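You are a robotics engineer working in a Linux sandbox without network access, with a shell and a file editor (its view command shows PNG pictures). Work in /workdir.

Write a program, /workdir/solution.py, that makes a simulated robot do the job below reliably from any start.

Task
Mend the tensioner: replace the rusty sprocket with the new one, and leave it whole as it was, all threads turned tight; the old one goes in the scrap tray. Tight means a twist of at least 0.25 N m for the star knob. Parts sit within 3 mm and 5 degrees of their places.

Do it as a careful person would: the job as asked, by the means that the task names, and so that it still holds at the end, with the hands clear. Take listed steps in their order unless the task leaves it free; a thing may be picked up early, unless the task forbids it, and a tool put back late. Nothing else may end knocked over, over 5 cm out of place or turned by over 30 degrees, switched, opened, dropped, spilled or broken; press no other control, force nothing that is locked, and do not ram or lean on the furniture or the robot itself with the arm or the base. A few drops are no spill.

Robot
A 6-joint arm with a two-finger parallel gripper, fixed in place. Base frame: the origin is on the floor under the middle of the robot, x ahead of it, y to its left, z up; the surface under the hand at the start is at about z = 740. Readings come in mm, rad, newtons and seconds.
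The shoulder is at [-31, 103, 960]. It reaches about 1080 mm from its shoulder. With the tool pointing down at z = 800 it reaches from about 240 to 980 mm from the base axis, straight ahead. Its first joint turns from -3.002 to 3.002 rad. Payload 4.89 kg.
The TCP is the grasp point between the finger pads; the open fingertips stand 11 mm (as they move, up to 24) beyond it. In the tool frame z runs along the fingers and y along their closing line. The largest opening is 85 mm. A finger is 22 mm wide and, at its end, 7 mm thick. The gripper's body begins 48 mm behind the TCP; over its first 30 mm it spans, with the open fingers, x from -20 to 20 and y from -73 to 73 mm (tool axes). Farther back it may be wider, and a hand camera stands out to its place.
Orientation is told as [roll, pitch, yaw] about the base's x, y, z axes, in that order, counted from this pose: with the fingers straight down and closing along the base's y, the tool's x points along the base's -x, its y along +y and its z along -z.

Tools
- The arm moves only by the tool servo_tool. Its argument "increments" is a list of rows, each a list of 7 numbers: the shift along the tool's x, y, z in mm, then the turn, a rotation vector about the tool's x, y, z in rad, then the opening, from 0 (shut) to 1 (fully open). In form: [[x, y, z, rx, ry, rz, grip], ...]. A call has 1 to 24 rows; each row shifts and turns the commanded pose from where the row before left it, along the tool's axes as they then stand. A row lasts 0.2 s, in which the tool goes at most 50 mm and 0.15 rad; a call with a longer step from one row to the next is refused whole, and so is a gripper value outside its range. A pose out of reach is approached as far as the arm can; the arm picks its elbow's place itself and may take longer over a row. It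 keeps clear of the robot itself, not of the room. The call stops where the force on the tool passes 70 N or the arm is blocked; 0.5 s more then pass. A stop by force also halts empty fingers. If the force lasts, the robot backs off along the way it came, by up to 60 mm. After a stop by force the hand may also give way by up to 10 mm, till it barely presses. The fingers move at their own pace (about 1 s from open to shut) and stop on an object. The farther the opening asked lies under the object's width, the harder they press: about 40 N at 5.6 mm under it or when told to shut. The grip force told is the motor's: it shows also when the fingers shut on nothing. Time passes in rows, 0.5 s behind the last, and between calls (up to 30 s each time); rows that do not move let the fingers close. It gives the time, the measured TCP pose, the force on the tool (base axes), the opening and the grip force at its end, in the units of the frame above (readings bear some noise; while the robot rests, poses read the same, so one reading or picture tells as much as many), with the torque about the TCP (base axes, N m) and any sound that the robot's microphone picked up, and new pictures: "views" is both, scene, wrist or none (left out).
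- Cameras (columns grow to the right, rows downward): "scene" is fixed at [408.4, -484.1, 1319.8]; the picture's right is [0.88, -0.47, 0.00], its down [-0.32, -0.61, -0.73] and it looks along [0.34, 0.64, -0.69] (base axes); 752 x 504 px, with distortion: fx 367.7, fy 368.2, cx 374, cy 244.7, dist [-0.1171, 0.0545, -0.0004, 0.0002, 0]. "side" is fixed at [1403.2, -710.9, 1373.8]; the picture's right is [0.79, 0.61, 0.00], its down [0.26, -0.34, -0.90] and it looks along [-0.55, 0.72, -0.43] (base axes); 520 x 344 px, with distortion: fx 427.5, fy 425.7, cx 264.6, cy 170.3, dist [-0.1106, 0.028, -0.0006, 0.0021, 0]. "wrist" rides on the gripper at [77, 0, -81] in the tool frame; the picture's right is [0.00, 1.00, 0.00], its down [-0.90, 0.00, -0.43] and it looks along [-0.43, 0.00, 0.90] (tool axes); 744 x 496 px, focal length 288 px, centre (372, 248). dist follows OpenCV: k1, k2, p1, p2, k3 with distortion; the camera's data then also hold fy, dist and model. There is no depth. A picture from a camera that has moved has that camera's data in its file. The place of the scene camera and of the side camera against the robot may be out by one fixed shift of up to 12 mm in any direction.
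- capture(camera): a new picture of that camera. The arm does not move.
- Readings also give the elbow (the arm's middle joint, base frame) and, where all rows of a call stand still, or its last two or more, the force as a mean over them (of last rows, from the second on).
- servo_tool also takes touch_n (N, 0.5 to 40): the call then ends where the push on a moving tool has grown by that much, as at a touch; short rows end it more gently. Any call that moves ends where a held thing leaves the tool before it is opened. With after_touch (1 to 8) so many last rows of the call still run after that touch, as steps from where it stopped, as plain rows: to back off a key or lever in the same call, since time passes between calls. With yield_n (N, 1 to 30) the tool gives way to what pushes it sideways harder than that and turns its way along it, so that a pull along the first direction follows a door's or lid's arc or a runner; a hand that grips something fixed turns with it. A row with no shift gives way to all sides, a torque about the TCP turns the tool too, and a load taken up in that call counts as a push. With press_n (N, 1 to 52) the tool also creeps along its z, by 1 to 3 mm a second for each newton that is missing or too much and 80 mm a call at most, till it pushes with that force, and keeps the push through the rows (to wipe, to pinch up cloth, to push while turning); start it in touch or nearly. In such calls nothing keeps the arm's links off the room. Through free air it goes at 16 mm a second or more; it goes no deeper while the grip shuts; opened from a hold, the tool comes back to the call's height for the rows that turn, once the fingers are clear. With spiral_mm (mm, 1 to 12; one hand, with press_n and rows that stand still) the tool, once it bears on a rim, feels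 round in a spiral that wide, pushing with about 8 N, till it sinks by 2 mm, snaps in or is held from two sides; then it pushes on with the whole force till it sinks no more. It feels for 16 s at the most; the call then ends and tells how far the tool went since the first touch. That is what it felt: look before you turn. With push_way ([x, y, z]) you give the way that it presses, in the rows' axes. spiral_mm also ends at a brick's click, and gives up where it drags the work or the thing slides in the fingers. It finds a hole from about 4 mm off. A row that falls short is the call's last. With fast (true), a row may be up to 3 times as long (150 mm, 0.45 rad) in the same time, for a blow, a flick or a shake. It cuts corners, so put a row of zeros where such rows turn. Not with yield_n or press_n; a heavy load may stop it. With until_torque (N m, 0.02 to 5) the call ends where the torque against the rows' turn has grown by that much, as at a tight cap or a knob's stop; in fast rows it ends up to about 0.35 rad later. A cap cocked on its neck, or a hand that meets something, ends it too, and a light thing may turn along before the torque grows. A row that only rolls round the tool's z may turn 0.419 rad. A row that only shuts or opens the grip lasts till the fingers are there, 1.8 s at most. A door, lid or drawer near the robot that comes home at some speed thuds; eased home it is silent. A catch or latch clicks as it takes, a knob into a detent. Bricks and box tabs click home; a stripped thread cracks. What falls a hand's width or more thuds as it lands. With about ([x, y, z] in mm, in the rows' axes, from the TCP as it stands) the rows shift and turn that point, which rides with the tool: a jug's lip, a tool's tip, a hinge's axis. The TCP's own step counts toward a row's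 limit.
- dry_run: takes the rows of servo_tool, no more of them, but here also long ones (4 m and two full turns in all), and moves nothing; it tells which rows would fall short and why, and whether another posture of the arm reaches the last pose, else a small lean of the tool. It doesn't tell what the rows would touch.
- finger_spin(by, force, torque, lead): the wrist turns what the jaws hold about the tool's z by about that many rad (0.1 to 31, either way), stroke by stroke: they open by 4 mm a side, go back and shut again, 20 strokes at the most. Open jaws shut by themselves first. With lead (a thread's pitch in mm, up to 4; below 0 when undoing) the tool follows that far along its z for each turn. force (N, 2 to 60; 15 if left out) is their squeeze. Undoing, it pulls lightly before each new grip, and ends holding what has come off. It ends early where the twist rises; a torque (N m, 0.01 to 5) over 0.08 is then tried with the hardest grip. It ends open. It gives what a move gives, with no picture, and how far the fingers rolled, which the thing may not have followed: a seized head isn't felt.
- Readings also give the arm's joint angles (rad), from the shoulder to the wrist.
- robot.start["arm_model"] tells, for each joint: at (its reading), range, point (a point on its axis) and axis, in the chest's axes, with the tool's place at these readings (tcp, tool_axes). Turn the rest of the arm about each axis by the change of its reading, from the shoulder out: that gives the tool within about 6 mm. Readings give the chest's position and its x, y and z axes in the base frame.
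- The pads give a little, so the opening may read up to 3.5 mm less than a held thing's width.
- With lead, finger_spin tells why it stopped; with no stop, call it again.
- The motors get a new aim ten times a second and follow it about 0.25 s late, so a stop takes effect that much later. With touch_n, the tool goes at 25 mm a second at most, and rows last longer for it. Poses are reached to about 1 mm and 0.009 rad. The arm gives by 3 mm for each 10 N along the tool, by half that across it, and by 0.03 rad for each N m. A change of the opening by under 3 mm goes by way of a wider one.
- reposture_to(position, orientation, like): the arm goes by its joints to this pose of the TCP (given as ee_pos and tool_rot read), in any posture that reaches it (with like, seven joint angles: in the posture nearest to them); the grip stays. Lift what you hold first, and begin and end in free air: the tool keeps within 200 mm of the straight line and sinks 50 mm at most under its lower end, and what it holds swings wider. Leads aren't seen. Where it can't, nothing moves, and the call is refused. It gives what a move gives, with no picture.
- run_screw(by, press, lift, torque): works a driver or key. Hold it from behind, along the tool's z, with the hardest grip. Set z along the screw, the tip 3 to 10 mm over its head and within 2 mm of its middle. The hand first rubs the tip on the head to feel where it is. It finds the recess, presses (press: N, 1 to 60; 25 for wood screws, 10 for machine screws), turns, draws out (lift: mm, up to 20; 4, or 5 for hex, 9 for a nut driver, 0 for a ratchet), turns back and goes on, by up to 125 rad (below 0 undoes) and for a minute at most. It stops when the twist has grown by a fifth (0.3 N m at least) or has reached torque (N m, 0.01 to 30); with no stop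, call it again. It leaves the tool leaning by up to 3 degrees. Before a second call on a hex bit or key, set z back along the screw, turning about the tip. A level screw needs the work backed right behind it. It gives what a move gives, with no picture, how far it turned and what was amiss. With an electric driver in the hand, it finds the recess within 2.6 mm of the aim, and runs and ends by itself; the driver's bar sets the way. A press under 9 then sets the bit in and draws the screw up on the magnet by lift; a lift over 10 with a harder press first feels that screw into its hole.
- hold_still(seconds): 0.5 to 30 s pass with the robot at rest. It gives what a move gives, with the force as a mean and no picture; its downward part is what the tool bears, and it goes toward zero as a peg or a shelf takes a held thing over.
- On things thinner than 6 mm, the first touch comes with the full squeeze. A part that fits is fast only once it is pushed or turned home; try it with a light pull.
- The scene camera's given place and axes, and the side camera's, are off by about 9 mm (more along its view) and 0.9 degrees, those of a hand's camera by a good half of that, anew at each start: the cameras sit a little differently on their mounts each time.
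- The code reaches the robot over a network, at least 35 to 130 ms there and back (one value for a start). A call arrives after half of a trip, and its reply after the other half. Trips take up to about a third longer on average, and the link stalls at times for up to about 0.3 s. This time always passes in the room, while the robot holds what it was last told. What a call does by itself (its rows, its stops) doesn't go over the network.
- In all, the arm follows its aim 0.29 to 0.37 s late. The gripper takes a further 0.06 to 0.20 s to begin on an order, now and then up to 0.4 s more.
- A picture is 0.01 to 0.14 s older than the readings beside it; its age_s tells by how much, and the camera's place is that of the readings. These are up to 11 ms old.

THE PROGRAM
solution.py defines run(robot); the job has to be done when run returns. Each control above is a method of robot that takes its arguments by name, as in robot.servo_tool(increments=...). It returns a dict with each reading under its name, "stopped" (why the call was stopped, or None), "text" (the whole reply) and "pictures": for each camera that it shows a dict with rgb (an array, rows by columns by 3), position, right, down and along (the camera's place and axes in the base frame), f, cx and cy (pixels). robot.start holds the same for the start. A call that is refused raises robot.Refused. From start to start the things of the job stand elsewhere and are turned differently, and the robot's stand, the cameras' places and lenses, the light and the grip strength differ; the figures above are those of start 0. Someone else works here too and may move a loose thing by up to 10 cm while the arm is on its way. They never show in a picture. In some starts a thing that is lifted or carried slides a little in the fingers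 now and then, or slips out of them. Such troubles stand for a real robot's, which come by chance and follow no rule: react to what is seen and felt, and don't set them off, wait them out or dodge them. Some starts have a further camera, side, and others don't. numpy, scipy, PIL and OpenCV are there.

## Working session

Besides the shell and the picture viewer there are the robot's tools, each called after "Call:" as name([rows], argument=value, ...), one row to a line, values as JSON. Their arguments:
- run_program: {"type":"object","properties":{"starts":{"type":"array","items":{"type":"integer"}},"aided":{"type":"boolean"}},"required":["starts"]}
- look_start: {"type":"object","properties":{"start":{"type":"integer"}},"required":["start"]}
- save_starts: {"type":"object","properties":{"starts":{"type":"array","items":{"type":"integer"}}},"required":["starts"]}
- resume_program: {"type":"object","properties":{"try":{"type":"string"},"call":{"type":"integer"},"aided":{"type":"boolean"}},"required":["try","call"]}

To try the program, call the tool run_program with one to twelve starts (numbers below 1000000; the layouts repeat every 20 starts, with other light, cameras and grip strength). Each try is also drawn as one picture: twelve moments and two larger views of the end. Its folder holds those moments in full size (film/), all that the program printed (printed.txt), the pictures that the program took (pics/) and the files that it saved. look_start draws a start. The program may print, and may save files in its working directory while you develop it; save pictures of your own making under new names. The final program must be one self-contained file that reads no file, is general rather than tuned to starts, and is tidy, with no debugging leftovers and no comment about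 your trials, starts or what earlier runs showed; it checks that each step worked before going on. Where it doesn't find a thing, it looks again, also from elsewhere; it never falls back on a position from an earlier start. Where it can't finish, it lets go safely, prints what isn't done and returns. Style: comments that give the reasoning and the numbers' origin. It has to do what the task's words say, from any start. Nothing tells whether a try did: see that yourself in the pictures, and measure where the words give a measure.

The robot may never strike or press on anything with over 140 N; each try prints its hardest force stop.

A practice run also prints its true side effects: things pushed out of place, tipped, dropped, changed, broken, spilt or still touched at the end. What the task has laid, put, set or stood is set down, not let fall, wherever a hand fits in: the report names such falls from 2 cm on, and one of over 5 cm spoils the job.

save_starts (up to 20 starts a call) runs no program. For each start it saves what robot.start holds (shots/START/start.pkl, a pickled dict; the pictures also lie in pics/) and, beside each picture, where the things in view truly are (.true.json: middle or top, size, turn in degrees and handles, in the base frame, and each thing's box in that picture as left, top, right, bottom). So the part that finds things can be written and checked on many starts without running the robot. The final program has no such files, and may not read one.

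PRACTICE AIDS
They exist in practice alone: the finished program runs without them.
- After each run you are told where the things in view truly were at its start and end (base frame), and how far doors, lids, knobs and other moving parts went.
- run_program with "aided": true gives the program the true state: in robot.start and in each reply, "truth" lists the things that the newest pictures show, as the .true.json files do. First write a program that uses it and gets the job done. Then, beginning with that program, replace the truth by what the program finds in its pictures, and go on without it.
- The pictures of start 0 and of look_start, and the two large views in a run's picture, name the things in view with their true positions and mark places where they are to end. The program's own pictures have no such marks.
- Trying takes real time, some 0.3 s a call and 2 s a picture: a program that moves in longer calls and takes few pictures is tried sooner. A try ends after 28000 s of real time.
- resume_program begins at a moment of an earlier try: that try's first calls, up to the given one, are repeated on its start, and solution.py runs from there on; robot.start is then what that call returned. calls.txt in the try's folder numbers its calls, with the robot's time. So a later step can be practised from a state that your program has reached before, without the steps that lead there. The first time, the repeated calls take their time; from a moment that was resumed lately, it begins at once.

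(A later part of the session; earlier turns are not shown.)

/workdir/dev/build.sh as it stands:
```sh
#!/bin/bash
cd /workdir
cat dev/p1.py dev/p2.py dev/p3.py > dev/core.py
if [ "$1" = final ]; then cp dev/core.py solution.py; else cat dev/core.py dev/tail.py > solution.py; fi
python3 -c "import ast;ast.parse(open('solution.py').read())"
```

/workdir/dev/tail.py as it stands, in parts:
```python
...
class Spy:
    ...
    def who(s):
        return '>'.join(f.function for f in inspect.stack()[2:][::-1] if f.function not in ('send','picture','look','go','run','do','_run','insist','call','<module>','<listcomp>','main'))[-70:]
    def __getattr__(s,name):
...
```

```bash
cd /workdir; grep -E "NOTE|Trying" runs/009_start0/printed.txt; sed -e 's/_run_module_as_main>_run_code>//; s/[a-z_]*>_run_code>//' runs/009_start0/printed.txt | cut -c1-170 | head -150
```

```text
NOTE frame err u,v,z,deg [-0.25  0.03] -0.21 0.02 mount [ 79.8   -0.85 -89.79]
NOTE slide new sprocket [-0.94 -0.01  0.77] 0.975
NOTE seated new sprocket [ 0.17 -0.03 -0.1 ]
NOTE slide spacer collar [-4.62 -0.06  5.25] 0.8166666666666667
NOTE seated spacer collar [-0.35 -0.35 -0.  ]
NOTE slide chain guard [ 0.06 -0.01 -0.13] 0.9603960396039604
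NOTE seated chain guard [ 0.58  0.64 -0.2 ]
NOTE slide star knob [ 0.33 -0.04 -0.24] 0.9736842105263158
NOTE seated star knob [-0.17  0.    0.7 ]
NOTE knob 0.04329419758187214
NOTE twist 0.55
NOTE end
#1 PIC _init2>__init__>__init__
#2 PIC find_tensioner
#3 3.9 find_tensioner>move [499.7, 140.8, 1030.6] [0.002, -0.323, 0.276] F [0.3, -0.3, 0.2] Mz 0.03 w 85.0 0.1  
#4 PIC find_tensioner
#5 7.1 de>find_tensioner>_measure2>measure>move [698.5, 144.0, 939.9] [-0.001, -0.002, 1.012] F [0.6, -0.3, 0.2] Mz -0.02 w 85.0 0.1  
#6 PIC find_tensioner>_measure2>measure
#7 10.9 de>find_tensioner>_measure2>measure>move [709.1, 160.6, 875.2] [0.005, -0.004, 2.562] F [-0.5, -0.2, -0.3] Mz -0.03 w 85.0 0.2  
#8 PIC find_tensioner>_measure2>measure
#9 14.3 de>find_tensioner>_measure2>measure>move [710.9, 130.7, 890.3] [-0.002, -0.45, 1.611] F [0.1, -0.6, -0.7] Mz 0.02 w 85.0 0.2  
#10 PIC find_tensioner>_measure2>measure
#11 17.9 de>find_tensioner>_measure2>measure>move [717.7, 165.8, 869.9] [0.004, -0.002, 0.562] F [0.0, 0.5, 0.5] Mz 0.03 w 85.0 0.0  
#12 PIC find_tensioner>_measure2>measure
#13 20.9 de>find_tensioner>_measure2>measure>move [778.1, 154.3, 910.4] [0.002, 0.353, -0.084] F [-0.2, -1.1, 1.2] Mz -0.01 w 85.0 0.0  
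#14 PIC find_tensioner>_measure2>measure
#15 24.0 de>find_tensioner>_measure2>measure>move [709.4, 160.1, 875.4] [0.001, -0.004, -0.939] F [-0.1, -0.2, 0.6] Mz 0.01 w 85.0 0.0  
#16 PIC find_tensioner>_measure2>measure
NOTE frame err u,v,z,deg [-0.25  0.03] -0.21 0.02 mount [ 79.8   -0.85 -89.79]
#17 30.1 find>overlook>travel>move [834.0, 155.3, 940.3] [0.0, 0.003, 0.783] F [-0.2, 0.1, -0.1] Mz -0.01 w 85.0 0.0  
#18 PIC find>overlook
#19 32.1 find>overlook>travel>move [834.0, 155.3, 940.2] [0.0, 0.002, 0.783] F [0.6, 0.1, 0.1] Mz 0.02 w 85.0 0.0  
#20 PIC find>overlook
#21 34.7 put_aside>free_spot>overlook>travel>move [642.7, 106.0, 970.1] [0.0, 0.002, 0.783] F [0.0, -0.2, -0.6] Mz 0.03 w 85.0 0.0  
#22 PIC put_aside>free_spot>overlook
#23 37.0 code>put_aside>get>view_axle>travel>move [725.0, 160.4, 869.0] [0.0, 0.003, 0.783] F [0.0, -0.7, 0.3] Mz -0.01 w 85.0 0.1  
#24 38.1 code>put_aside>get>view_axle>travel>move [725.8, 161.3, 857.5] [0.0, 0.003, 0.783] F [0.8, 0.0, 0.6] Mz 0.0 w 85.0 0.0  
#25 PIC put_aside>get>view_axle
#26 40.0 >unscrew>over_knob>view_axle>travel>move [725.5, 161.0, 869.4] [0.0, 0.002, 0.783] F [-0.1, -0.8, -0.2] Mz -0.03 w 85.0 0.1  
#27 41.1 >unscrew>over_knob>view_axle>travel>move [725.5, 161.0, 869.2] [0.0, 0.002, 0.783] F [0.5, 0.4, 0.5] Mz -0.02 w 85.0 0.0  
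#28 42.3 >unscrew>over_knob>view_axle>travel>move [725.6, 161.2, 858.0] [0.0, 0.003, 0.783] F [0.0, -0.3, 0.5] Mz 0.02 w 85.0 0.1  
#29 PIC put_aside>get>lift_off>unscrew>over_knob>view_axle
#30 44.1 side>get>lift_off>unscrew>over_knob>move [720.1, 155.0, 858.2] [0.0, 0.002, 0.783] F [0.0, 0.0, -0.6] Mz -0.01 w 57.3 0.1  
#31 45.3 t>lift_off>unscrew>over_knob>settle>move [720.0, 155.0, 856.0] [0.0, 0.002, 0.783] F [-0.4, 0.3, 1.0] Mz 0.02 w 57.3 0.1  
#32 46.5 t>lift_off>unscrew>over_knob>settle>move [720.3, 156.1, 856.1] [0.0, 0.003, 0.783] F [-0.1, 0.6, -0.4] Mz -0.02 w 57.3 0.0  
#33 47.9 t>lift_off>unscrew>over_knob>settle>move [721.5, 155.5, 856.0] [0.0, 0.002, 0.783] F [0.1, -0.4, -0.2] Mz -0.02 w 57.3 0.1  
#34 49.9 side>get>lift_off>unscrew>over_knob>move [721.4, 155.6, 834.0] [0.0, 0.003, 0.783] F [-0.2, 0.1, 0.4] Mz 0.0 w 57.3 0.0  
#35 120.8 code>put_aside>get>lift_off>unscrew>spin [721.1, 155.6, 838.4] [-0.014, 0.002, 2.698] F [-0.6, 0.0, 0.2] Mz 0.0 w 57.5 0.0  {'fingers rolled': -14.486}
#36 122.2 >unscrew>over_knob>view_axle>travel>move [721.9, 155.4, 870.3] [0.0, 0.002, 2.698] F [0.5, -0.4, -0.5] Mz -0.01 w 57.5 0.0  
#37 126.0 >unscrew>over_knob>view_axle>travel>move [726.5, 161.5, 870.0] [0.0, 0.003, 0.789] F [-0.2, 1.1, 0.4] Mz -0.01 w 85.4 0.1  
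#38 127.2 >unscrew>over_knob>view_axle>travel>move [726.6, 161.6, 858.1] [0.0, 0.003, 0.789] F [-0.1, -0.1, 0.7] Mz 0.01 w 85.4 0.0  
#39 PIC put_aside>get>lift_off>unscrew>over_knob>view_axle
#40 129.2 side>get>lift_off>unscrew>over_knob>move [721.2, 155.6, 858.0] [0.0, 0.003, 0.605] F [-0.3, -0.8, 0.0] Mz -0.04 w 57.2 0.2  
#41 130.4 t>lift_off>unscrew>over_knob>settle>move [720.8, 155.7, 859.4] [0.0, 0.003, 0.605] F [-0.7, 0.9, 0.3] Mz 0.0 w 57.2 0.0  
#42 132.3 side>get>lift_off>unscrew>over_knob>move [721.2, 155.7, 837.3] [0.0, 0.003, 0.605] F [-0.2, 0.1, 0.5] Mz 0.01 w 57.2 0.0  
#43 203.0 code>put_aside>get>lift_off>unscrew>spin [721.2, 155.8, 843.0] [0.002, -0.002, 2.69] F [-0.3, 0.1, 0.1] Mz -0.02 w 57.7 0.0  {'fingers rolled': -14.661}
#44 204.4 >unscrew>over_knob>view_axle>travel>move [721.5, 155.6, 870.0] [0.002, -0.002, 2.69] F [0.4, 1.0, -0.4] Mz 0.01 w 57.7 0.0  
#45 208.2 >unscrew>over_knob>view_axle>travel>move [727.1, 161.7, 870.3] [0.002, -0.002, 0.785] F [-0.5, 0.6, -0.8] Mz 0.0 w 85.1 0.1  
#46 209.3 >unscrew>over_knob>view_axle>travel>move [727.0, 161.4, 858.1] [0.002, -0.002, 0.787] F [-0.5, 0.1, -0.5] Mz -0.04 w 85.1 0.1  
#47 PIC put_aside>get>lift_off>unscrew>over_knob>view_axle
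#48 211.4 side>get>lift_off>unscrew>over_knob>move [721.6, 155.5, 858.2] [0.002, -0.002, 0.595] F [-0.1, 0.0, -0.1] Mz 0.0 w 57.0 0.1  
#49 212.6 t>lift_off>unscrew>over_knob>settle>move [721.7, 155.7, 862.8] [0.002, -0.002, 0.595] F [0.3, -0.3, -0.5] Mz 0.01 w 57.0 0.0  
#50 213.7 t>lift_off>unscrew>over_knob>settle>move [720.9, 156.5, 862.7] [0.002, -0.002, 0.595] F [-0.8, -0.9, -0.6] Mz 0.0 w 57.0 0.0  
#51 214.9 t>lift_off>unscrew>over_knob>settle>move [721.2, 155.2, 862.7] [0.002, -0.002, 0.595] F [0.4, -0.4, 0.8] Mz 0.0 w 57.0 0.0  
#52 216.1 t>lift_off>unscrew>over_knob>settle>move [720.9, 155.4, 862.9] [0.002, -0.002, 0.595] F [0.3, -0.4, 0.3] Mz 0.02 w 57.0 0.0  
#53 218.1 side>get>lift_off>unscrew>over_knob>move [721.1, 155.2, 840.2] [0.002, -0.002, 0.595] F [0.6, 0.7, -0.6] Mz 0.0 w 57.0 0.1  
#54 297.4 code>put_aside>get>lift_off>unscrew>spin [721.4, 156.0, 845.5] [-0.004, -0.012, 0.525] F [-0.4, 1.0, 0.1] Mz 0.0 w 57.6 0.0 it turns too hard, or the strokes sl
#55 298.8 >unscrew>over_knob>view_axle>travel>move [721.2, 156.1, 869.8] [-0.004, -0.012, 0.525] F [0.8, -0.9, 1.1] Mz -0.02 w 57.6 0.2  
#56 300.2 >unscrew>over_knob>view_axle>travel>move [726.4, 161.4, 870.1] [-0.004, 0.0, 0.783] F [-0.2, 0.0, -0.3] Mz 0.02 w 85.2 0.2  
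#57 301.4 >unscrew>over_knob>view_axle>travel>move [727.0, 161.0, 857.7] [-0.002, 0.0, 0.782] F [-0.3, -0.3, -0.1] Mz 0.02 w 85.2 0.1  
#58 PIC put_aside>get>lift_off>unscrew>over_knob>view_axle
#59 303.2 side>get>lift_off>unscrew>over_knob>move [721.3, 155.4, 857.7] [-0.004, -0.002, 0.583] F [-0.3, -0.2, 0.8] Mz 0.01 w 57.0 0.0  
#60 304.4 t>lift_off>unscrew>over_knob>settle>move [721.1, 155.5, 865.0] [-0.004, -0.002, 0.583] F [0.0, 0.2, -1.1] Mz 0.0 w 57.0 0.1  
#61 306.4 side>get>lift_off>unscrew>over_knob>move [721.3, 155.8, 842.8] [-0.004, -0.002, 0.583] F [-0.1, 0.4, -0.3] Mz -0.02 w 57.0 0.0  
#62 370.7 code>put_aside>get>lift_off>unscrew>spin [721.8, 155.3, 845.4] [0.0, -0.003, 2.574] F [-1.0, 0.3, 0.1] Mz -0.01 w 57.4 0.1  {'fingers rolled': -11.519}
#63 372.1 >unscrew>over_knob>view_axle>travel>move [722.0, 155.5, 869.8] [0.0, -0.003, 2.574] F [-0.5, 0.0, 0.8] Mz 0.01 w 57.4 0.2  
#64 375.6 >unscrew>over_knob>view_axle>travel>move [727.1, 161.4, 869.6] [0.0, -0.003, 0.789] F [-0.5, 0.0, -0.5] Mz 0.03 w 84.9 0.0  
#65 376.8 >unscrew>over_knob>view_axle>travel>move [726.7, 161.2, 857.8] [0.0, -0.003, 0.79] F [-0.1, -0.2, -0.7] Mz 0.04 w 84.9 0.1  
#66 PIC put_aside>get>lift_off>unscrew>over_knob>view_axle
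#67 378.7 side>get>lift_off>unscrew>over_knob>move [721.8, 155.4, 857.8] [0.0, -0.003, 0.609] F [-1.1, 0.4, -0.2] Mz -0.01 w 57.3 0.1  
#68 379.8 t>lift_off>unscrew>over_knob>settle>move [721.8, 155.5, 865.7] [0.0, -0.003, 0.609] F [-0.3, 0.3, 0.3] Mz 0.0 w 57.3 0.0  
#69 381.0 t>lift_off>unscrew>over_knob>settle>move [720.7, 155.9, 865.6] [0.0, -0.003, 0.609] F [0.2, -0.3, 0.1] Mz 0.01 w 57.3 0.1  
#70 383.0 side>get>lift_off>unscrew>over_knob>move [720.7, 156.0, 843.4] [0.0, -0.003, 0.609] F [-0.1, -0.9, 1.1] Mz 0.02 w 57.3 0.1  
#71 420.5 code>put_aside>get>lift_off>unscrew>spin [721.4, 155.4, 849.4] [0.005, 0.002, 2.707] F [-0.9, -0.7, -0.3] Mz 0.0 w 39.2 38.5 it has come off its thread and is s
#72 PIC put_aside>get>lift_off>unscrew>see_grasp
#73 422.4 put_aside>set_down>bring_over>carry>move [722.1, 155.3, 859.3] [0.005, 0.002, 2.707] F [0.2, 0.6, -0.9] Mz 0.02 w 39.2 38.5  
#74 425.7 put_aside>set_down>bring_over>carry>move [645.0, 83.7, 859.5] [-0.002, 0.0, 1.313] F [0.1, 0.5, -0.2] Mz 0.03 w 39.2 38.8  
#75 429.7 put_aside>set_down>carry>move [645.8, 83.9, 787.8] [-0.003, -0.002, 1.313] F [0.6, 0.8, -0.4] Mz -0.01 w 39.2 38.8  
#76 432.1 put_aside>set_down>carry>move [645.1, 84.3, 774.7] [-0.002, -0.002, 1.313] F [-0.3, -0.1, 0.1] Mz 0.0 w 39.2 38.8 stopped in row 9: the force on the tool change
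#77 433.9 n_code>put_aside>set_down>let_go>fingers [645.1, 84.3, 774.6] [-0.002, -0.002, 1.313] F [-0.1, -0.9, 0.1] Mz 0.03 w 54.9 0.1  
#78 436.5 _run_code>put_aside>set_down>let_go>move [645.4, 85.0, 869.8] [-0.002, -0.002, 1.313] F [0.0, 0.2, -0.1] Mz 0.0 w 54.9 0.2  
#79 438.2 put_aside>free_spot>overlook>travel>move [642.8, 106.3, 969.7] [-0.004, -0.003, 0.785] F [0.0, -0.9, 0.7] Mz -0.02 w 84.8 0.1  
#80 PIC put_aside>free_spot>overlook
#81 440.5 code>put_aside>get>view_axle>travel>move [726.3, 161.0, 869.1] [-0.002, 0.002, 0.786] F [-0.2, 0.2, 0.2] Mz 0.0 w 84.8 0.0  
#82 441.7 code>put_aside>get>view_axle>travel>move [727.3, 160.3, 856.9] [-0.002, 0.0, 0.786] F [-0.5, 0.3, 1.0] Mz 0.0 w 84.8 0.2  
#83 PIC put_aside>get>view_axle
#84 443.4 _code>put_aside>get>lift_off>travel>move [726.6, 161.8, 869.3] [-0.002, 0.0, 0.786] F [0.6, -1.1, -0.7] Mz 0.0 w 84.8 0.1  
#85 446.8 _code>put_aside>get>lift_off>travel>move [703.3, 173.8, 869.9] [-0.003, -0.002, -0.786] F [0.6, -0.9, 0.5] Mz -0.01 w 70.0 0.0  
#86 448.1 _code>put_aside>get>lift_off>travel>move [703.4, 173.3, 845.3] [-0.004, -0.002, -0.784] F [-0.5, -1.1, 0.1] Mz -0.01 w 70.0 0.1  
#87 449.3 _aside>get>lift_off>close_on>settle>move [703.3, 173.4, 845.3] [-0.004, -0.002, -0.784] F [-0.7, 0.2, 0.2] Mz -0.03 w 70.0 0.1  
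#88 451.9 ode>put_aside>get>lift_off>close_on>move [703.2, 173.3, 809.6] [-0.004, -0.002, -0.784] F [0.6, 0.6, 0.7] Mz -0.02 w 70.0 0.0  
#89 453.7 >put_aside>get>lift_off>close_on>fingers [703.2, 173.3, 809.7] [-0.004, -0.002, -0.784] F [0.3, -0.9, 0.4] Mz 0.01 w 54.2 39.1  
#90 PIC put_aside>get>lift_off>close_on>take_hold>see_grasp
#91 456.8 put_aside>set_down>bring_over>carry>move [704.2, 173.6, 848.8] [-0.004, -0.002, -0.784] F [-0.2, 0.0, -0.4] Mz 0.01 w 54.2 39.2  
#92 459.1 put_aside>set_down>bring_over>carry>move [740.7, 4.2, 848.4] [-0.004, -0.002, -0.784] F [0.0, 0.0, 0.1] Mz 0.02 w 54.2 39.4  
#93 463.1 put_aside>set_down>carry>move [740.8, 4.0, 776.8] [-0.004, -0.002, -0.784] F [-0.7, 0.7, -2.2] Mz 0.01 w 54.2 38.7  
#94 465.5 put_aside>set_down>carry>move [740.9, 4.2, 764.1] [-0.002, 0.0, -0.784] F [1.0, 0.6, -0.1] Mz -0.01 w 54.2 38.9 stopped in row 9: the force on the tool changed 
#95 467.2 n_code>put_aside>set_down>let_go>fingers [740.9, 4.2, 764.2] [-0.002, 0.0, -0.784] F [0.1, 0.4, 0.6] Mz -0.03 w 70.5 0.1  
#96 470.0 _run_code>put_aside>set_down>let_go>move [741.0, 3.9, 869.9] [-0.002, 0.0, -0.784] F [0.4, 0.1, -0.8] Mz -0.03 w 70.5 0.1  
#97 473.4 put_aside>free_spot>overlook>travel>move [642.9, 106.5, 970.0] [0.0, -0.003, 0.786] F [-0.2, -0.7, 0.1] Mz -0.01 w 85.2 0.0  
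#98 PIC put_aside>free_spot>overlook
#99 475.8 code>put_aside>get>view_axle>travel>move [726.9, 161.0, 868.3] [0.0, -0.001, 0.786] F [0.0, 1.4, -0.7] Mz 0.02 w 85.2 0.1  
#100 476.9 code>put_aside>get>view_axle>travel>move [726.6, 160.5, 856.6] [0.002, 0.0, 0.786] F [-0.8, 1.3, 0.2] Mz -0.05 w 85.2 0.0  
#101 PIC put_aside>get>view_axle
#102 478.5 _code>put_aside>get>lift_off>travel>move [726.7, 161.0, 868.9] [0.002, 0.0, 0.786] F [0.2, 0.8, 1.0] Mz 0.04 w 85.2 0.0  
#103 479.7 _code>put_aside>get>lift_off>travel>move [721.5, 155.2, 869.1] [0.002, 0.0, 0.786] F [-0.8, 0.4, -0.4] Mz 0.01 w 38.1 0.0  
#104 481.0 _code>put_aside>get>lift_off>travel>move [721.1, 155.3, 845.3] [0.002, 0.0, 0.786] F [-0.7, 0.4, 0.1] Mz -0.01 w 38.1 0.0  
#105 482.2 _aside>get>lift_off>close_on>settle>move [721.1, 155.3, 845.3] [0.002, 0.0, 0.786] F [0.3, 0.4, -0.4] Mz 0.02 w 38.1 0.1  
#106 484.6 ode>put_aside>get>lift_off>close_on>move [720.7, 155.7, 813.0] [0.002, 0.0, 0.786] F [0.0, 0.8, -0.6] Mz 0.0 w 38.1 0.1  
#107 486.6 >put_aside>get>lift_off>close_on>fingers [721.5, 155.5, 813.3] [0.002, 0.0, 0.786] F [-0.2, 0.4, 0.1] Mz 0.02 w 21.9 39.7  
#108 PIC put_aside>get>lift_off>close_on>take_hold>see_grasp
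#109 489.4 put_aside>set_down>bring_over>carry>move [721.1, 155.8, 852.0] [0.002, 0.0, 0.786] F [-0.5, -0.6, 0.8] Mz 0.0 w 21.9 39.7  
#110 491.4 put_aside>set_down>bring_over>carry>move [773.1, 244.8, 852.1] [0.002, 0.0, 0.786] F [-0.1, -0.1, -0.5] Mz 0.03 w 21.9 39.9  
#111 495.4 put_aside>set_down>carry>move [773.5, 244.6, 780.6] [0.002, 0.0, 0.786] F [-0.3, 0.6, -0.7] Mz -0.03 w 21.9 39.9  
#112 497.9 put_aside>set_down>carry>move [774.0, 244.5, 767.3] [0.002, 0.0, 0.786] F [0.3, -0.2, 0.6] Mz 0.03 w 21.9 39.9 stopped in row 10: the force on the tool changed
#113 499.9 n_code>put_aside>set_down>let_go>fingers [774.0, 244.5, 767.3] [0.002, 0.0, 0.786] F [0.9, -0.3, -0.8] Mz -0.02 w 37.9 0.0  
#114 502.6 _run_code>put_aside>set_down>let_go>move [773.3, 244.3, 869.9] [0.002, 0.0, 0.786] F [-0.7, 0.3, 0.4] Mz 0.01 w 37.9 0.1  
#115 505.0 run_code>scrap>find>overlook>travel>move [877.9, 8.7, 939.5] [0.0, 0.0, 0.784] F [-0.7, 0.8, -0.2] Mz 0.03 w 84.7 0.1  
#116 PIC scrap>find>overlook
#117 507.9 run_code>scrap>get>view_axle>travel>move [726.7, 161.2, 870.2] [-0.002, 0.0, 0.784] F [0.3, 0.3, -0.4] Mz 0.01 w 84.7 0.1  
#118 509.0 run_code>scrap>get>view_axle>travel>move [725.7, 161.8, 857.3] [0.0, 0.0, 0.784] F [-0.3, 0.2, 0.7] Mz 0.03 w 84.7 0.0  
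#119 PIC scrap>get>view_axle
#120 510.6 _run_code>scrap>get>lift_off>travel>move [726.2, 161.7, 869.7] [0.0, 0.0, 0.784] F [-0.4, -0.9, -0.3] Mz -0.01 w 85.2 0.1  
#121 511.8 _run_code>scrap>get>lift_off>travel>move [719.8, 155.8, 869.7] [0.0, 0.0, 0.784] F [0.1, 0.5, -0.3] Mz -0.03 w 50.0 0.0  
#122 513.2 _run_code>scrap>get>lift_off>travel>move [720.7, 155.3, 844.9] [0.0, 0.0, 0.784] F [0.6, 0.2, 0.1] Mz -0.01 w 50.0 0.1  
#123 514.3 >scrap>get>lift_off>close_on>settle>move [720.7, 155.4, 845.0] [0.0, 0.0, 0.784] F [0.2, -0.6, -0.8] Mz -0.03 w 50.0 0.0  
#124 517.3 un_code>scrap>get>lift_off>close_on>move [720.2, 155.8, 798.9] [0.0, 0.0, 0.784] F [-0.2, -0.1, -1.1] Mz 0.01 w 50.0 0.1  
#125 519.1 code>scrap>get>lift_off>close_on>fingers [720.5, 155.5, 799.0] [-0.002, 0.0, 0.784] F [1.8, -2.9, 0.8] Mz -0.01 w 33.7 39.3  
#126 PIC scrap>get>lift_off>close_on>take_hold>see_grasp
#127 522.4 scrap>bring_over>carry>move [720.4, 155.5, 858.8] [0.0, 0.0, 0.784] F [0.0, 0.6, -1.9] Mz 0.01 w 33.7 39.9  
#128 525.6 scrap>bring_over>carry>move [925.9, -7.0, 858.7] [0.0, 0.0, 0.784] F [-1.2, -0.8, -2.2] Mz 0.0 w 33.7 39.4  
#129 PIC scrap
#130 527.3 ode>scrap>set_down>bring_over>carry>move [925.8, -6.8, 858.8] [0.0, 0.0, 0.784] F [0.0, 0.7, -1.5] Mz -0.01 w 33.7 39.6  
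#131 531.0 scrap>set_down>carry>move [926.0, -7.2, 792.2] [0.0, 0.0, 0.784] F [0.0, -0.2, -2.1] Mz 0.0 w 33.7 40.1  
#132 533.7 scrap>set_down>carry>move [925.9, -7.4, 777.1] [-0.002, 0.0, 0.784] F [0.9, 0.1, 0.6] Mz 0.02 w 33.7 39.7 stopped in row 10: the force on the tool changed by a
#133 535.4 scrap>set_down>let_go>fingers [925.9, -7.4, 777.1] [-0.002, 0.0, 0.784] F [0.5, 0.7, -0.3] Mz -0.02 w 50.1 0.1  
#134 538.0 scrap>set_down>let_go>move [925.8, -7.4, 869.4] [-0.002, 0.0, 0.784] F [0.3, 0.7, -0.1] Mz 0.01 w 50.1 0.1  
#135 539.6 run_code>scrap>find>overlook>travel>move [879.8, 7.1, 939.2] [-0.002, 0.0, 0.784] F [0.3, 0.6, 0.0] Mz -0.02 w 84.6 0.0  
#136 PIC scrap>find>overlook
#137 541.4 run_code>scrap>find>overlook>travel>move [879.8, 6.9, 939.0] [-0.002, 0.0, 0.784] F [0.2, 0.6, 0.2] Mz -0.03 w 84.6 0.0  
#138 PIC scrap>find>overlook
#139 543.6 >mount>pick_up>find>overlook>travel>move [827.0, 125.6, 938.8] [-0.002, 0.0, 0.784] F [-0.2, 0.7, 0.3] Mz -0.02 w 84.6 0.0  
#140 PIC mount>pick_up>find>overlook
#141 545.6 mount>pick_up>travel>move [812.1, 111.1, 868.8] [-0.002, 0.0, 0.784] F [-0.3, 0.2, 0.2] Mz 0.0 w 50.1 0.0  
#142 547.4 mount>pick_up>travel>move [812.3, 111.1, 808.5] [-0.002, 0.0, 0.784] F [1.5, 0.1, 0.1] Mz -0.01 w 50.1 0.1  
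#143 PIC mount>pick_up
#144 549.0 _code>mount>pick_up>close_on>settle>move [812.4, 111.1, 808.7] [-0.002, 0.0, 0.784] F [-0.3, 0.4, 0.6] Mz -0.02 w 50.1 0.0  
#145 551.6 mount>pick_up>close_on>move [811.6, 111.7, 773.1] [-0.002, 0.0, 0.784] F [0.1, -0.4, 0.2] Mz 0.02 w 50.1 0.1  
#146 553.6 _run_code>mount>pick_up>close_on>fingers [811.7, 111.6, 773.2] [-0.002, 0.0, 0.784] F [0.6, -0.8, -0.2] Mz 0.01 w 33.6 39.8  
#147 PIC mount>pick_up>close_on>take_hold>see_grasp
#148 558.0 mount>bring_over>carry>move [811.4, 110.5, 857.8] [-0.002, 0.0, 0.784] F [0.3, -1.0, -2.0] Mz 0.01 w 33.6 39.9  
#149 560.0 mount>bring_over>carry>move [721.1, 155.6, 857.9] [-0.002, 0.0, 0.784] F [0.0, 0.8, -1.1] Mz 0.0 w 33.6 40.2  
```

View /workdir/runs/009_start0/film.png

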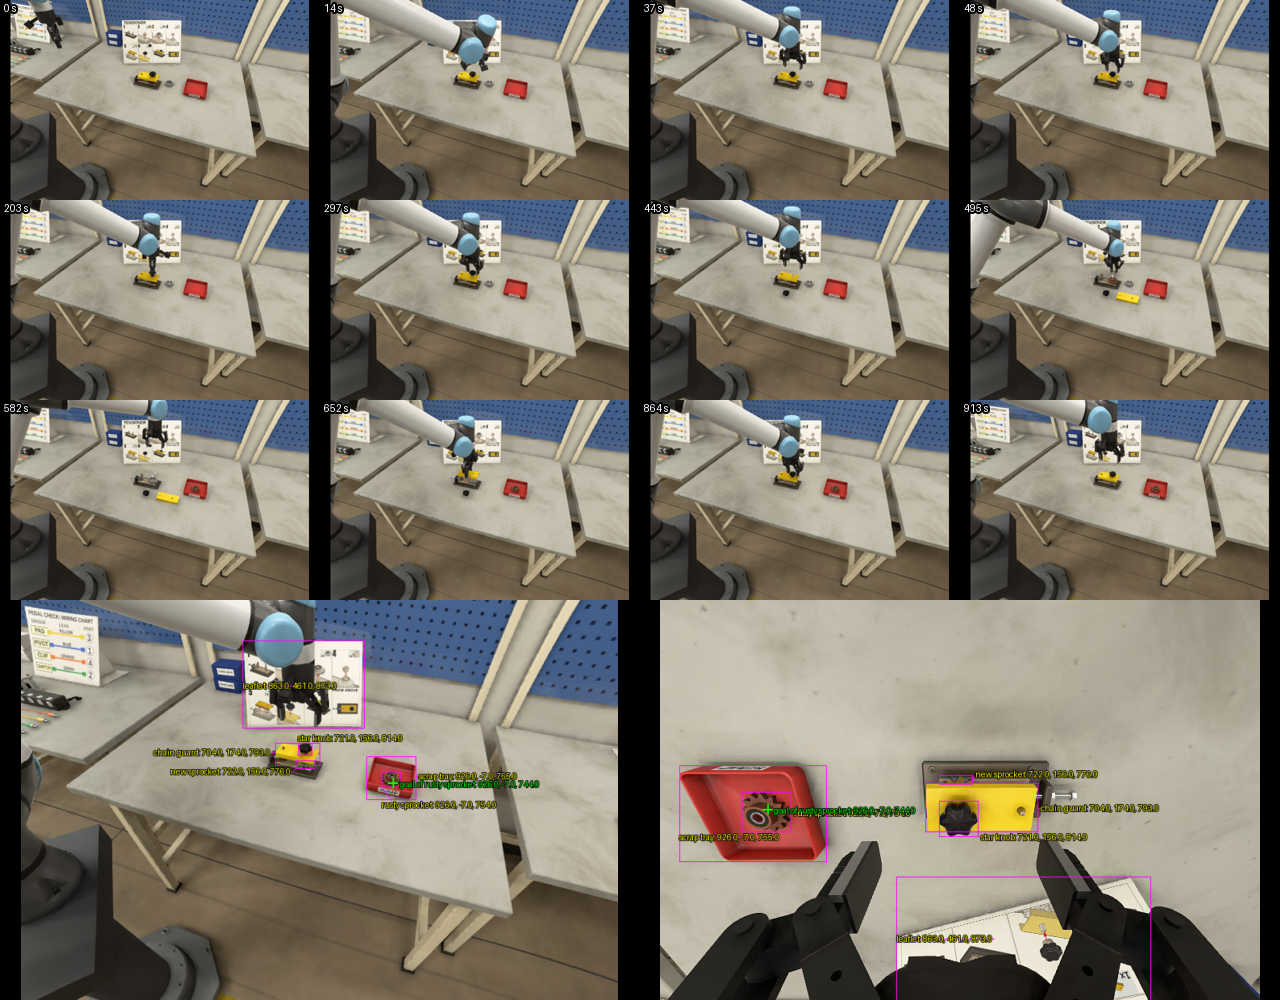

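```bash
cd /workdir; sed -i "s/'<module>','<listcomp>','main')/'<module>','<listcomp>','main','_run_module_as_main','_run_code','move','travel')/; s/\[:110\]/[:200]/" dev/tail.py; dev/build.sh; sed -e 's/_run_module_as_main>_run_code>//; s/[a-z_]*>_run_code>//' runs/009_start0/printed.txt | cut -c1-200 | sed -n 151,268p | grep -v -E "travel"; grep -c . runs/009_start0/printed.txt; grep "^#54 " runs/009_start0/printed.txt
```

```text
#150 PIC mount>see_grasp
NOTE slide new sprocket [-0.94 -0.01  0.77] 0.975
#151 561.6 mount>settle>move [721.1, 155.6, 850.6] [-0.002, 0.0, 0.784] F [-0.4, 0.2, -1.9] Mz 0.02 w 33.6 39.8  
#152 562.8 mount>settle>move [721.1, 155.6, 850.6] [-0.002, 0.0, 0.784] F [1.4, -0.1, -2.7] Mz 0.0 w 33.6 39.8  
#153 564.0 mount>settle>move [721.1, 155.6, 850.6] [-0.002, 0.0, 0.784] F [0.3, -0.1, -1.7] Mz 0.02 w 33.6 39.9  
#154 565.1 mount>settle>move [721.1, 155.6, 850.6] [-0.002, 0.0, 0.784] F [0.0, 0.1, -1.4] Mz -0.01 w 33.6 39.4  
#155 566.3 mount>settle>move [721.2, 155.6, 851.1] [-0.002, 0.0, 0.784] F [0.2, -0.1, -2.2] Mz -0.01 w 33.6 39.7  
#156 571.2 mount>carry>move [721.5, 155.4, 799.1] [-0.002, 0.0, 0.784] F [-0.8, 0.3, 0.3] Mz 0.0 w 33.6 39.6 stopped in row 20: the force on the tool changed by as much as was asked; the commanded pos
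NOTE seated new sprocket [ 0.17 -0.03 -0.1 ]
#157 573.0 mount>let_go>fingers [721.5, 155.4, 799.1] [-0.002, 0.0, 0.784] F [0.3, 0.4, 0.4] Mz 0.01 w 49.7 0.1  
#158 575.1 mount>let_go>move [721.1, 155.9, 870.3] [-0.002, 0.0, 0.784] F [-0.6, -0.1, 0.5] Mz -0.01 w 49.7 0.0  
#161 PIC mount>view_axle
#164 PIC mount>pick_up>find>overlook
#167 PIC mount>pick_up
#168 587.6 _code>mount>pick_up>close_on>settle>move [774.5, 244.2, 802.7] [0.0, 0.002, 0.784] F [0.0, 0.0, -0.1] Mz -0.01 w 38.0 0.1  
#169 588.8 _code>mount>pick_up>close_on>settle>move [773.7, 244.7, 802.9] [0.0, 0.002, 0.784] F [0.0, 0.5, 0.0] Mz -0.04 w 38.0 0.0  
#170 591.4 mount>pick_up>close_on>move [773.1, 245.2, 766.6] [0.0, 0.002, 0.784] F [0.2, 0.1, 0.4] Mz -0.04 w 38.0 0.0  
#171 593.3 _run_code>mount>pick_up>close_on>fingers [773.1, 245.2, 766.6] [0.0, 0.002, 0.784] F [-0.5, -1.0, -0.5] Mz 0.0 w 21.8 39.8  
#172 PIC mount>pick_up>close_on>take_hold>see_grasp
#173 597.8 mount>bring_over>carry>move [773.4, 245.2, 852.1] [0.0, 0.002, 0.784] F [-0.1, -0.3, -0.8] Mz 0.0 w 21.8 39.6  
#174 599.7 mount>bring_over>carry>move [720.6, 155.7, 852.4] [0.0, 0.002, 0.784] F [-0.3, -0.1, -0.5] Mz 0.03 w 21.8 39.9  
#175 PIC mount>see_grasp
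NOTE slide spacer collar [-4.62 -0.06  5.25] 0.8166666666666667
#176 601.4 mount>settle>move [720.8, 155.9, 845.3] [0.0, 0.002, 0.784] F [0.0, -0.7, 0.3] Mz -0.01 w 21.8 39.6  
#177 602.6 mount>settle>move [720.7, 155.9, 845.2] [0.0, 0.002, 0.784] F [-0.2, -0.3, -0.4] Mz 0.0 w 21.8 40.1  
#178 603.8 mount>settle>move [722.0, 156.3, 844.2] [0.0, 0.002, 0.784] F [0.5, 0.4, 0.6] Mz 0.04 w 21.8 39.9  
#179 604.9 mount>settle>move [722.0, 156.3, 844.2] [0.0, 0.002, 0.784] F [0.1, 1.6, 0.2] Mz -0.01 w 21.8 40.0  
#180 606.1 mount>settle>move [721.5, 155.5, 844.2] [0.0, 0.002, 0.784] F [0.2, -0.3, -0.3] Mz 0.01 w 21.8 39.8  
#181 607.3 mount>settle>move [720.5, 155.9, 844.5] [0.0, 0.002, 0.784] F [0.4, 0.3, 0.1] Mz -0.02 w 21.8 40.0  
#182 608.5 mount>settle>move [721.5, 156.3, 844.5] [0.0, 0.002, 0.784] F [-0.2, 0.2, 0.1] Mz 0.02 w 21.8 39.5  
#183 611.1 mount>carry>move [721.6, 155.7, 823.2] [0.0, 0.003, 0.783] F [-1.3, 0.5, -0.4] Mz -0.01 w 21.8 40.1 stopped in row 10: the force on the tool changed by as much as was asked; the commanded p
#184 618.2 mount>feel_in [720.8, 155.3, 812.6] [-0.003, -0.012, 0.787] F [1.5, 1.2, 0.8] Mz -0.01 w 21.8 39.0 stopped in row 5: it sank and bears again, or is held from two sides; the commanded pose i
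NOTE seated spacer collar [-0.35 -0.35 -0.  ]
#185 620.0 mount>let_go>fingers [720.8, 155.4, 812.6] [-0.003, -0.012, 0.787] F [-0.3, -0.2, 0.1] Mz 0.01 w 37.5 0.0  
#186 622.0 mount>let_go>move [720.2, 155.2, 869.0] [0.0, -0.004, 0.787] F [0.0, -0.3, -0.3] Mz 0.0 w 37.5 0.1  
#189 PIC mount>view_axle
#192 PIC mount>pick_up>find>overlook
#195 PIC mount>pick_up
#196 636.0 _code>mount>pick_up>close_on>settle>move [740.7, 3.6, 799.9] [0.0, 0.002, -0.782] F [-0.7, -1.1, 0.4] Mz 0.03 w 70.3 0.0  
#197 637.2 _code>mount>pick_up>close_on>settle>move [740.3, 5.1, 799.9] [0.0, 0.002, -0.782] F [-0.9, 0.1, 0.1] Mz 0.01 w 70.3 0.0  
#198 638.4 _code>mount>pick_up>close_on>settle>move [741.4, 4.3, 798.9] [0.0, 0.002, -0.782] F [0.2, -0.1, 1.0] Mz 0.01 w 70.3 0.0  
#199 641.0 mount>pick_up>close_on>move [741.4, 4.0, 763.5] [0.0, 0.002, -0.782] F [-0.1, 0.4, -0.1] Mz 0.03 w 70.3 0.0  
#200 642.8 _run_code>mount>pick_up>close_on>fingers [741.4, 4.0, 763.6] [0.0, 0.002, -0.782] F [-0.4, -0.7, -0.1] Mz -0.01 w 53.8 39.2  
#201 PIC mount>pick_up>close_on>take_hold>see_grasp
#202 647.3 mount>bring_over>carry>move [740.7, 4.4, 848.4] [0.0, 0.002, -0.782] F [0.8, 0.8, -1.8] Mz -0.03 w 53.8 39.5  
#203 649.7 mount>bring_over>carry>move [702.3, 173.5, 848.2] [0.0, 0.002, -0.78] F [-0.3, 0.3, 0.0] Mz 0.04 w 53.8 39.3  
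#204 PIC mount>see_grasp
NOTE slide chain guard [ 0.06 -0.01 -0.13] 0.9603960396039604
#205 651.6 mount>settle>move [702.3, 173.1, 829.9] [0.0, 0.002, -0.782] F [-0.5, 0.2, -0.6] Mz 0.01 w 53.8 38.5  
#206 652.8 mount>settle>move [703.9, 173.7, 829.6] [0.0, 0.002, -0.782] F [0.5, -0.8, 0.1] Mz 0.0 w 53.8 38.9  
#207 654.0 mount>settle>move [703.1, 172.9, 830.5] [0.0, 0.002, -0.782] F [0.1, -0.1, -1.0] Mz 0.0 w 53.8 38.8  
#208 655.2 mount>settle>move [703.1, 172.9, 830.5] [0.0, 0.002, -0.782] F [0.7, 0.5, 0.3] Mz 0.04 w 53.8 39.1  
#209 656.3 mount>settle>move [703.4, 173.5, 830.8] [0.0, 0.002, -0.782] F [0.3, 0.4, -0.4] Mz -0.01 w 53.8 39.0  
#210 659.0 mount>carry>move [703.9, 173.9, 809.5] [0.0, 0.0, -0.78] F [0.6, -0.9, -0.2] Mz 0.01 w 53.8 38.9 stopped in row 10: the force on the tool changed by as much as was asked; the commanded pose
NOTE seated chain guard [ 0.58  0.64 -0.2 ]
#211 660.7 mount>let_go>fingers [703.8, 173.9, 809.5] [0.0, 0.0, -0.78] F [-0.3, 0.4, 0.3] Mz -0.03 w 70.5 0.0  
#212 662.9 mount>let_go>move [703.6, 173.8, 868.6] [0.0, 0.0, -0.78] F [-0.2, -0.9, -0.2] Mz 0.0 w 70.5 0.0  
#215 PIC mount>view_axle
#218 PIC mount>pick_up>find>overlook
#221 PIC mount>pick_up
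#224 PIC mount>pick_up>find>overlook
#227 PIC mount>pick_up
#228 684.3 _code>mount>pick_up>close_on>settle>move [661.1, 16.3, 809.9] [0.004, 0.002, 0.958] F [0.4, -0.7, -0.4] Mz 0.03 w 55.3 0.0  
#229 685.5 _code>mount>pick_up>close_on>settle>move [661.1, 16.3, 809.9] [0.004, 0.002, 0.958] F [-1.0, 1.0, 0.4] Mz 0.01 w 55.3 0.0  
#230 686.6 _code>mount>pick_up>close_on>settle>move [660.6, 15.4, 810.1] [0.004, 0.002, 0.958] F [-0.3, -0.1, -0.8] Mz -0.04 w 55.3 0.0  
#231 689.2 mount>pick_up>close_on>move [660.2, 15.6, 773.5] [0.004, 0.002, 0.958] F [-0.5, -0.1, -0.2] Mz 0.01 w 55.3 0.1  
#232 691.2 _run_code>mount>pick_up>close_on>fingers [660.2, 15.6, 773.7] [0.004, 0.002, 0.958] F [-0.5, 0.5, -0.2] Mz -0.04 w 39.2 39.2  
#233 PIC mount>pick_up>close_on>take_hold>see_grasp
#234 695.6 mount>bring_over>carry>move [660.3, 15.8, 858.2] [0.004, 0.002, 0.958] F [0.5, 0.1, -0.4] Mz 0.03 w 39.2 39.5  
#235 698.0 mount>bring_over>carry>move [720.6, 156.4, 858.5] [-0.002, -0.005, 0.789] F [-0.3, 0.2, -0.1] Mz -0.01 w 39.2 39.2  
#236 PIC mount>see_grasp
NOTE slide star knob [ 0.33 -0.04 -0.24] 0.9736842105263158
#237 699.7 mount>settle>move [721.4, 155.4, 851.2] [-0.002, -0.005, 0.789] F [-0.4, 0.4, -0.7] Mz 0.03 w 39.2 39.3  
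#238 700.9 mount>settle>move [720.7, 156.2, 851.1] [-0.002, -0.005, 0.789] F [-1.0, -0.9, -1.2] Mz 0.03 w 39.2 39.3  
#239 702.0 mount>settle>move [721.1, 154.6, 850.8] [-0.002, -0.005, 0.789] F [-0.1, 0.0, -1.1] Mz 0.0 w 39.2 38.8  
#240 703.2 mount>settle>move [720.6, 156.2, 851.5] [-0.002, -0.005, 0.789] F [0.0, -0.4, 0.1] Mz 0.05 w 39.2 39.1  
#241 704.4 mount>settle>move [720.6, 156.1, 851.5] [-0.002, -0.005, 0.789] F [0.2, 0.1, 0.2] Mz -0.01 w 39.2 39.0  
#242 705.5 mount>settle>move [721.3, 155.7, 851.5] [-0.002, -0.005, 0.789] F [-0.5, -1.1, -0.2] Mz 0.01 w 39.2 39.0  
#243 706.7 mount>settle>move [720.9, 154.7, 851.4] [-0.002, -0.005, 0.789] F [0.3, 0.2, 0.5] Mz 0.0 w 39.2 39.4  
#244 708.4 mount>carry>move [720.6, 155.5, 843.6] [-0.002, -0.007, 0.791] F [0.0, 0.9, 1.1] Mz -0.04 w 39.2 39.4 stopped in row 6: the force on the tool changed by as much as was asked; the commanded 
NOTE seated star knob [-0.17  0.    0.7 ]
#245 777.7 tighten>spin [721.0, 155.5, 841.0] [0.0, -0.005, -2.513] F [0.2, 0.2, -0.5] Mz 0.02 w 57.4 0.1  {'fingers rolled': 19.024}
#250 PIC tighten>over_knob>view_axle
#251 788.8 tighten>over_knob>move [720.3, 154.6, 857.7] [0.0, -0.002, 0.625] F [-0.3, 0.5, -0.6] Mz 0.01 w 57.0 0.0  
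#252 790.0 tighten>over_knob>settle>move [720.3, 154.7, 859.6] [0.0, -0.002, 0.625] F [-0.8, 0.2, 0.0] Mz -0.02 w 57.0 0.1  
#253 791.2 tighten>over_knob>settle>move [720.7, 155.9, 859.5] [0.0, -0.002, 0.625] F [0.4, 0.4, 0.5] Mz -0.01 w 57.0 0.1  
#254 793.2 tighten>over_knob>move [721.1, 155.9, 837.7] [0.0, -0.002, 0.625] F [0.0, 0.4, 0.0] Mz 0.0 w 57.0 0.1  
#255 864.2 tighten>spin [721.5, 155.8, 834.5] [-0.005, 0.0, -2.67] F [-0.3, -0.4, 0.4] Mz -0.02 w 57.5 0.0  {'fingers rolled': 19.024}
291
#54 297.4 code>put_aside>get>lift_off>unscrew>spin [721.4, 156.0, 845.5] [-0.004, -0.012, 0.525] F [-0.4, 1.0, 0.1] Mz 0.0 w 57.6 0.0 it turns too hard, or the strokes slip, at about 0.89 N m {'fingers rolled': -11.956}
```

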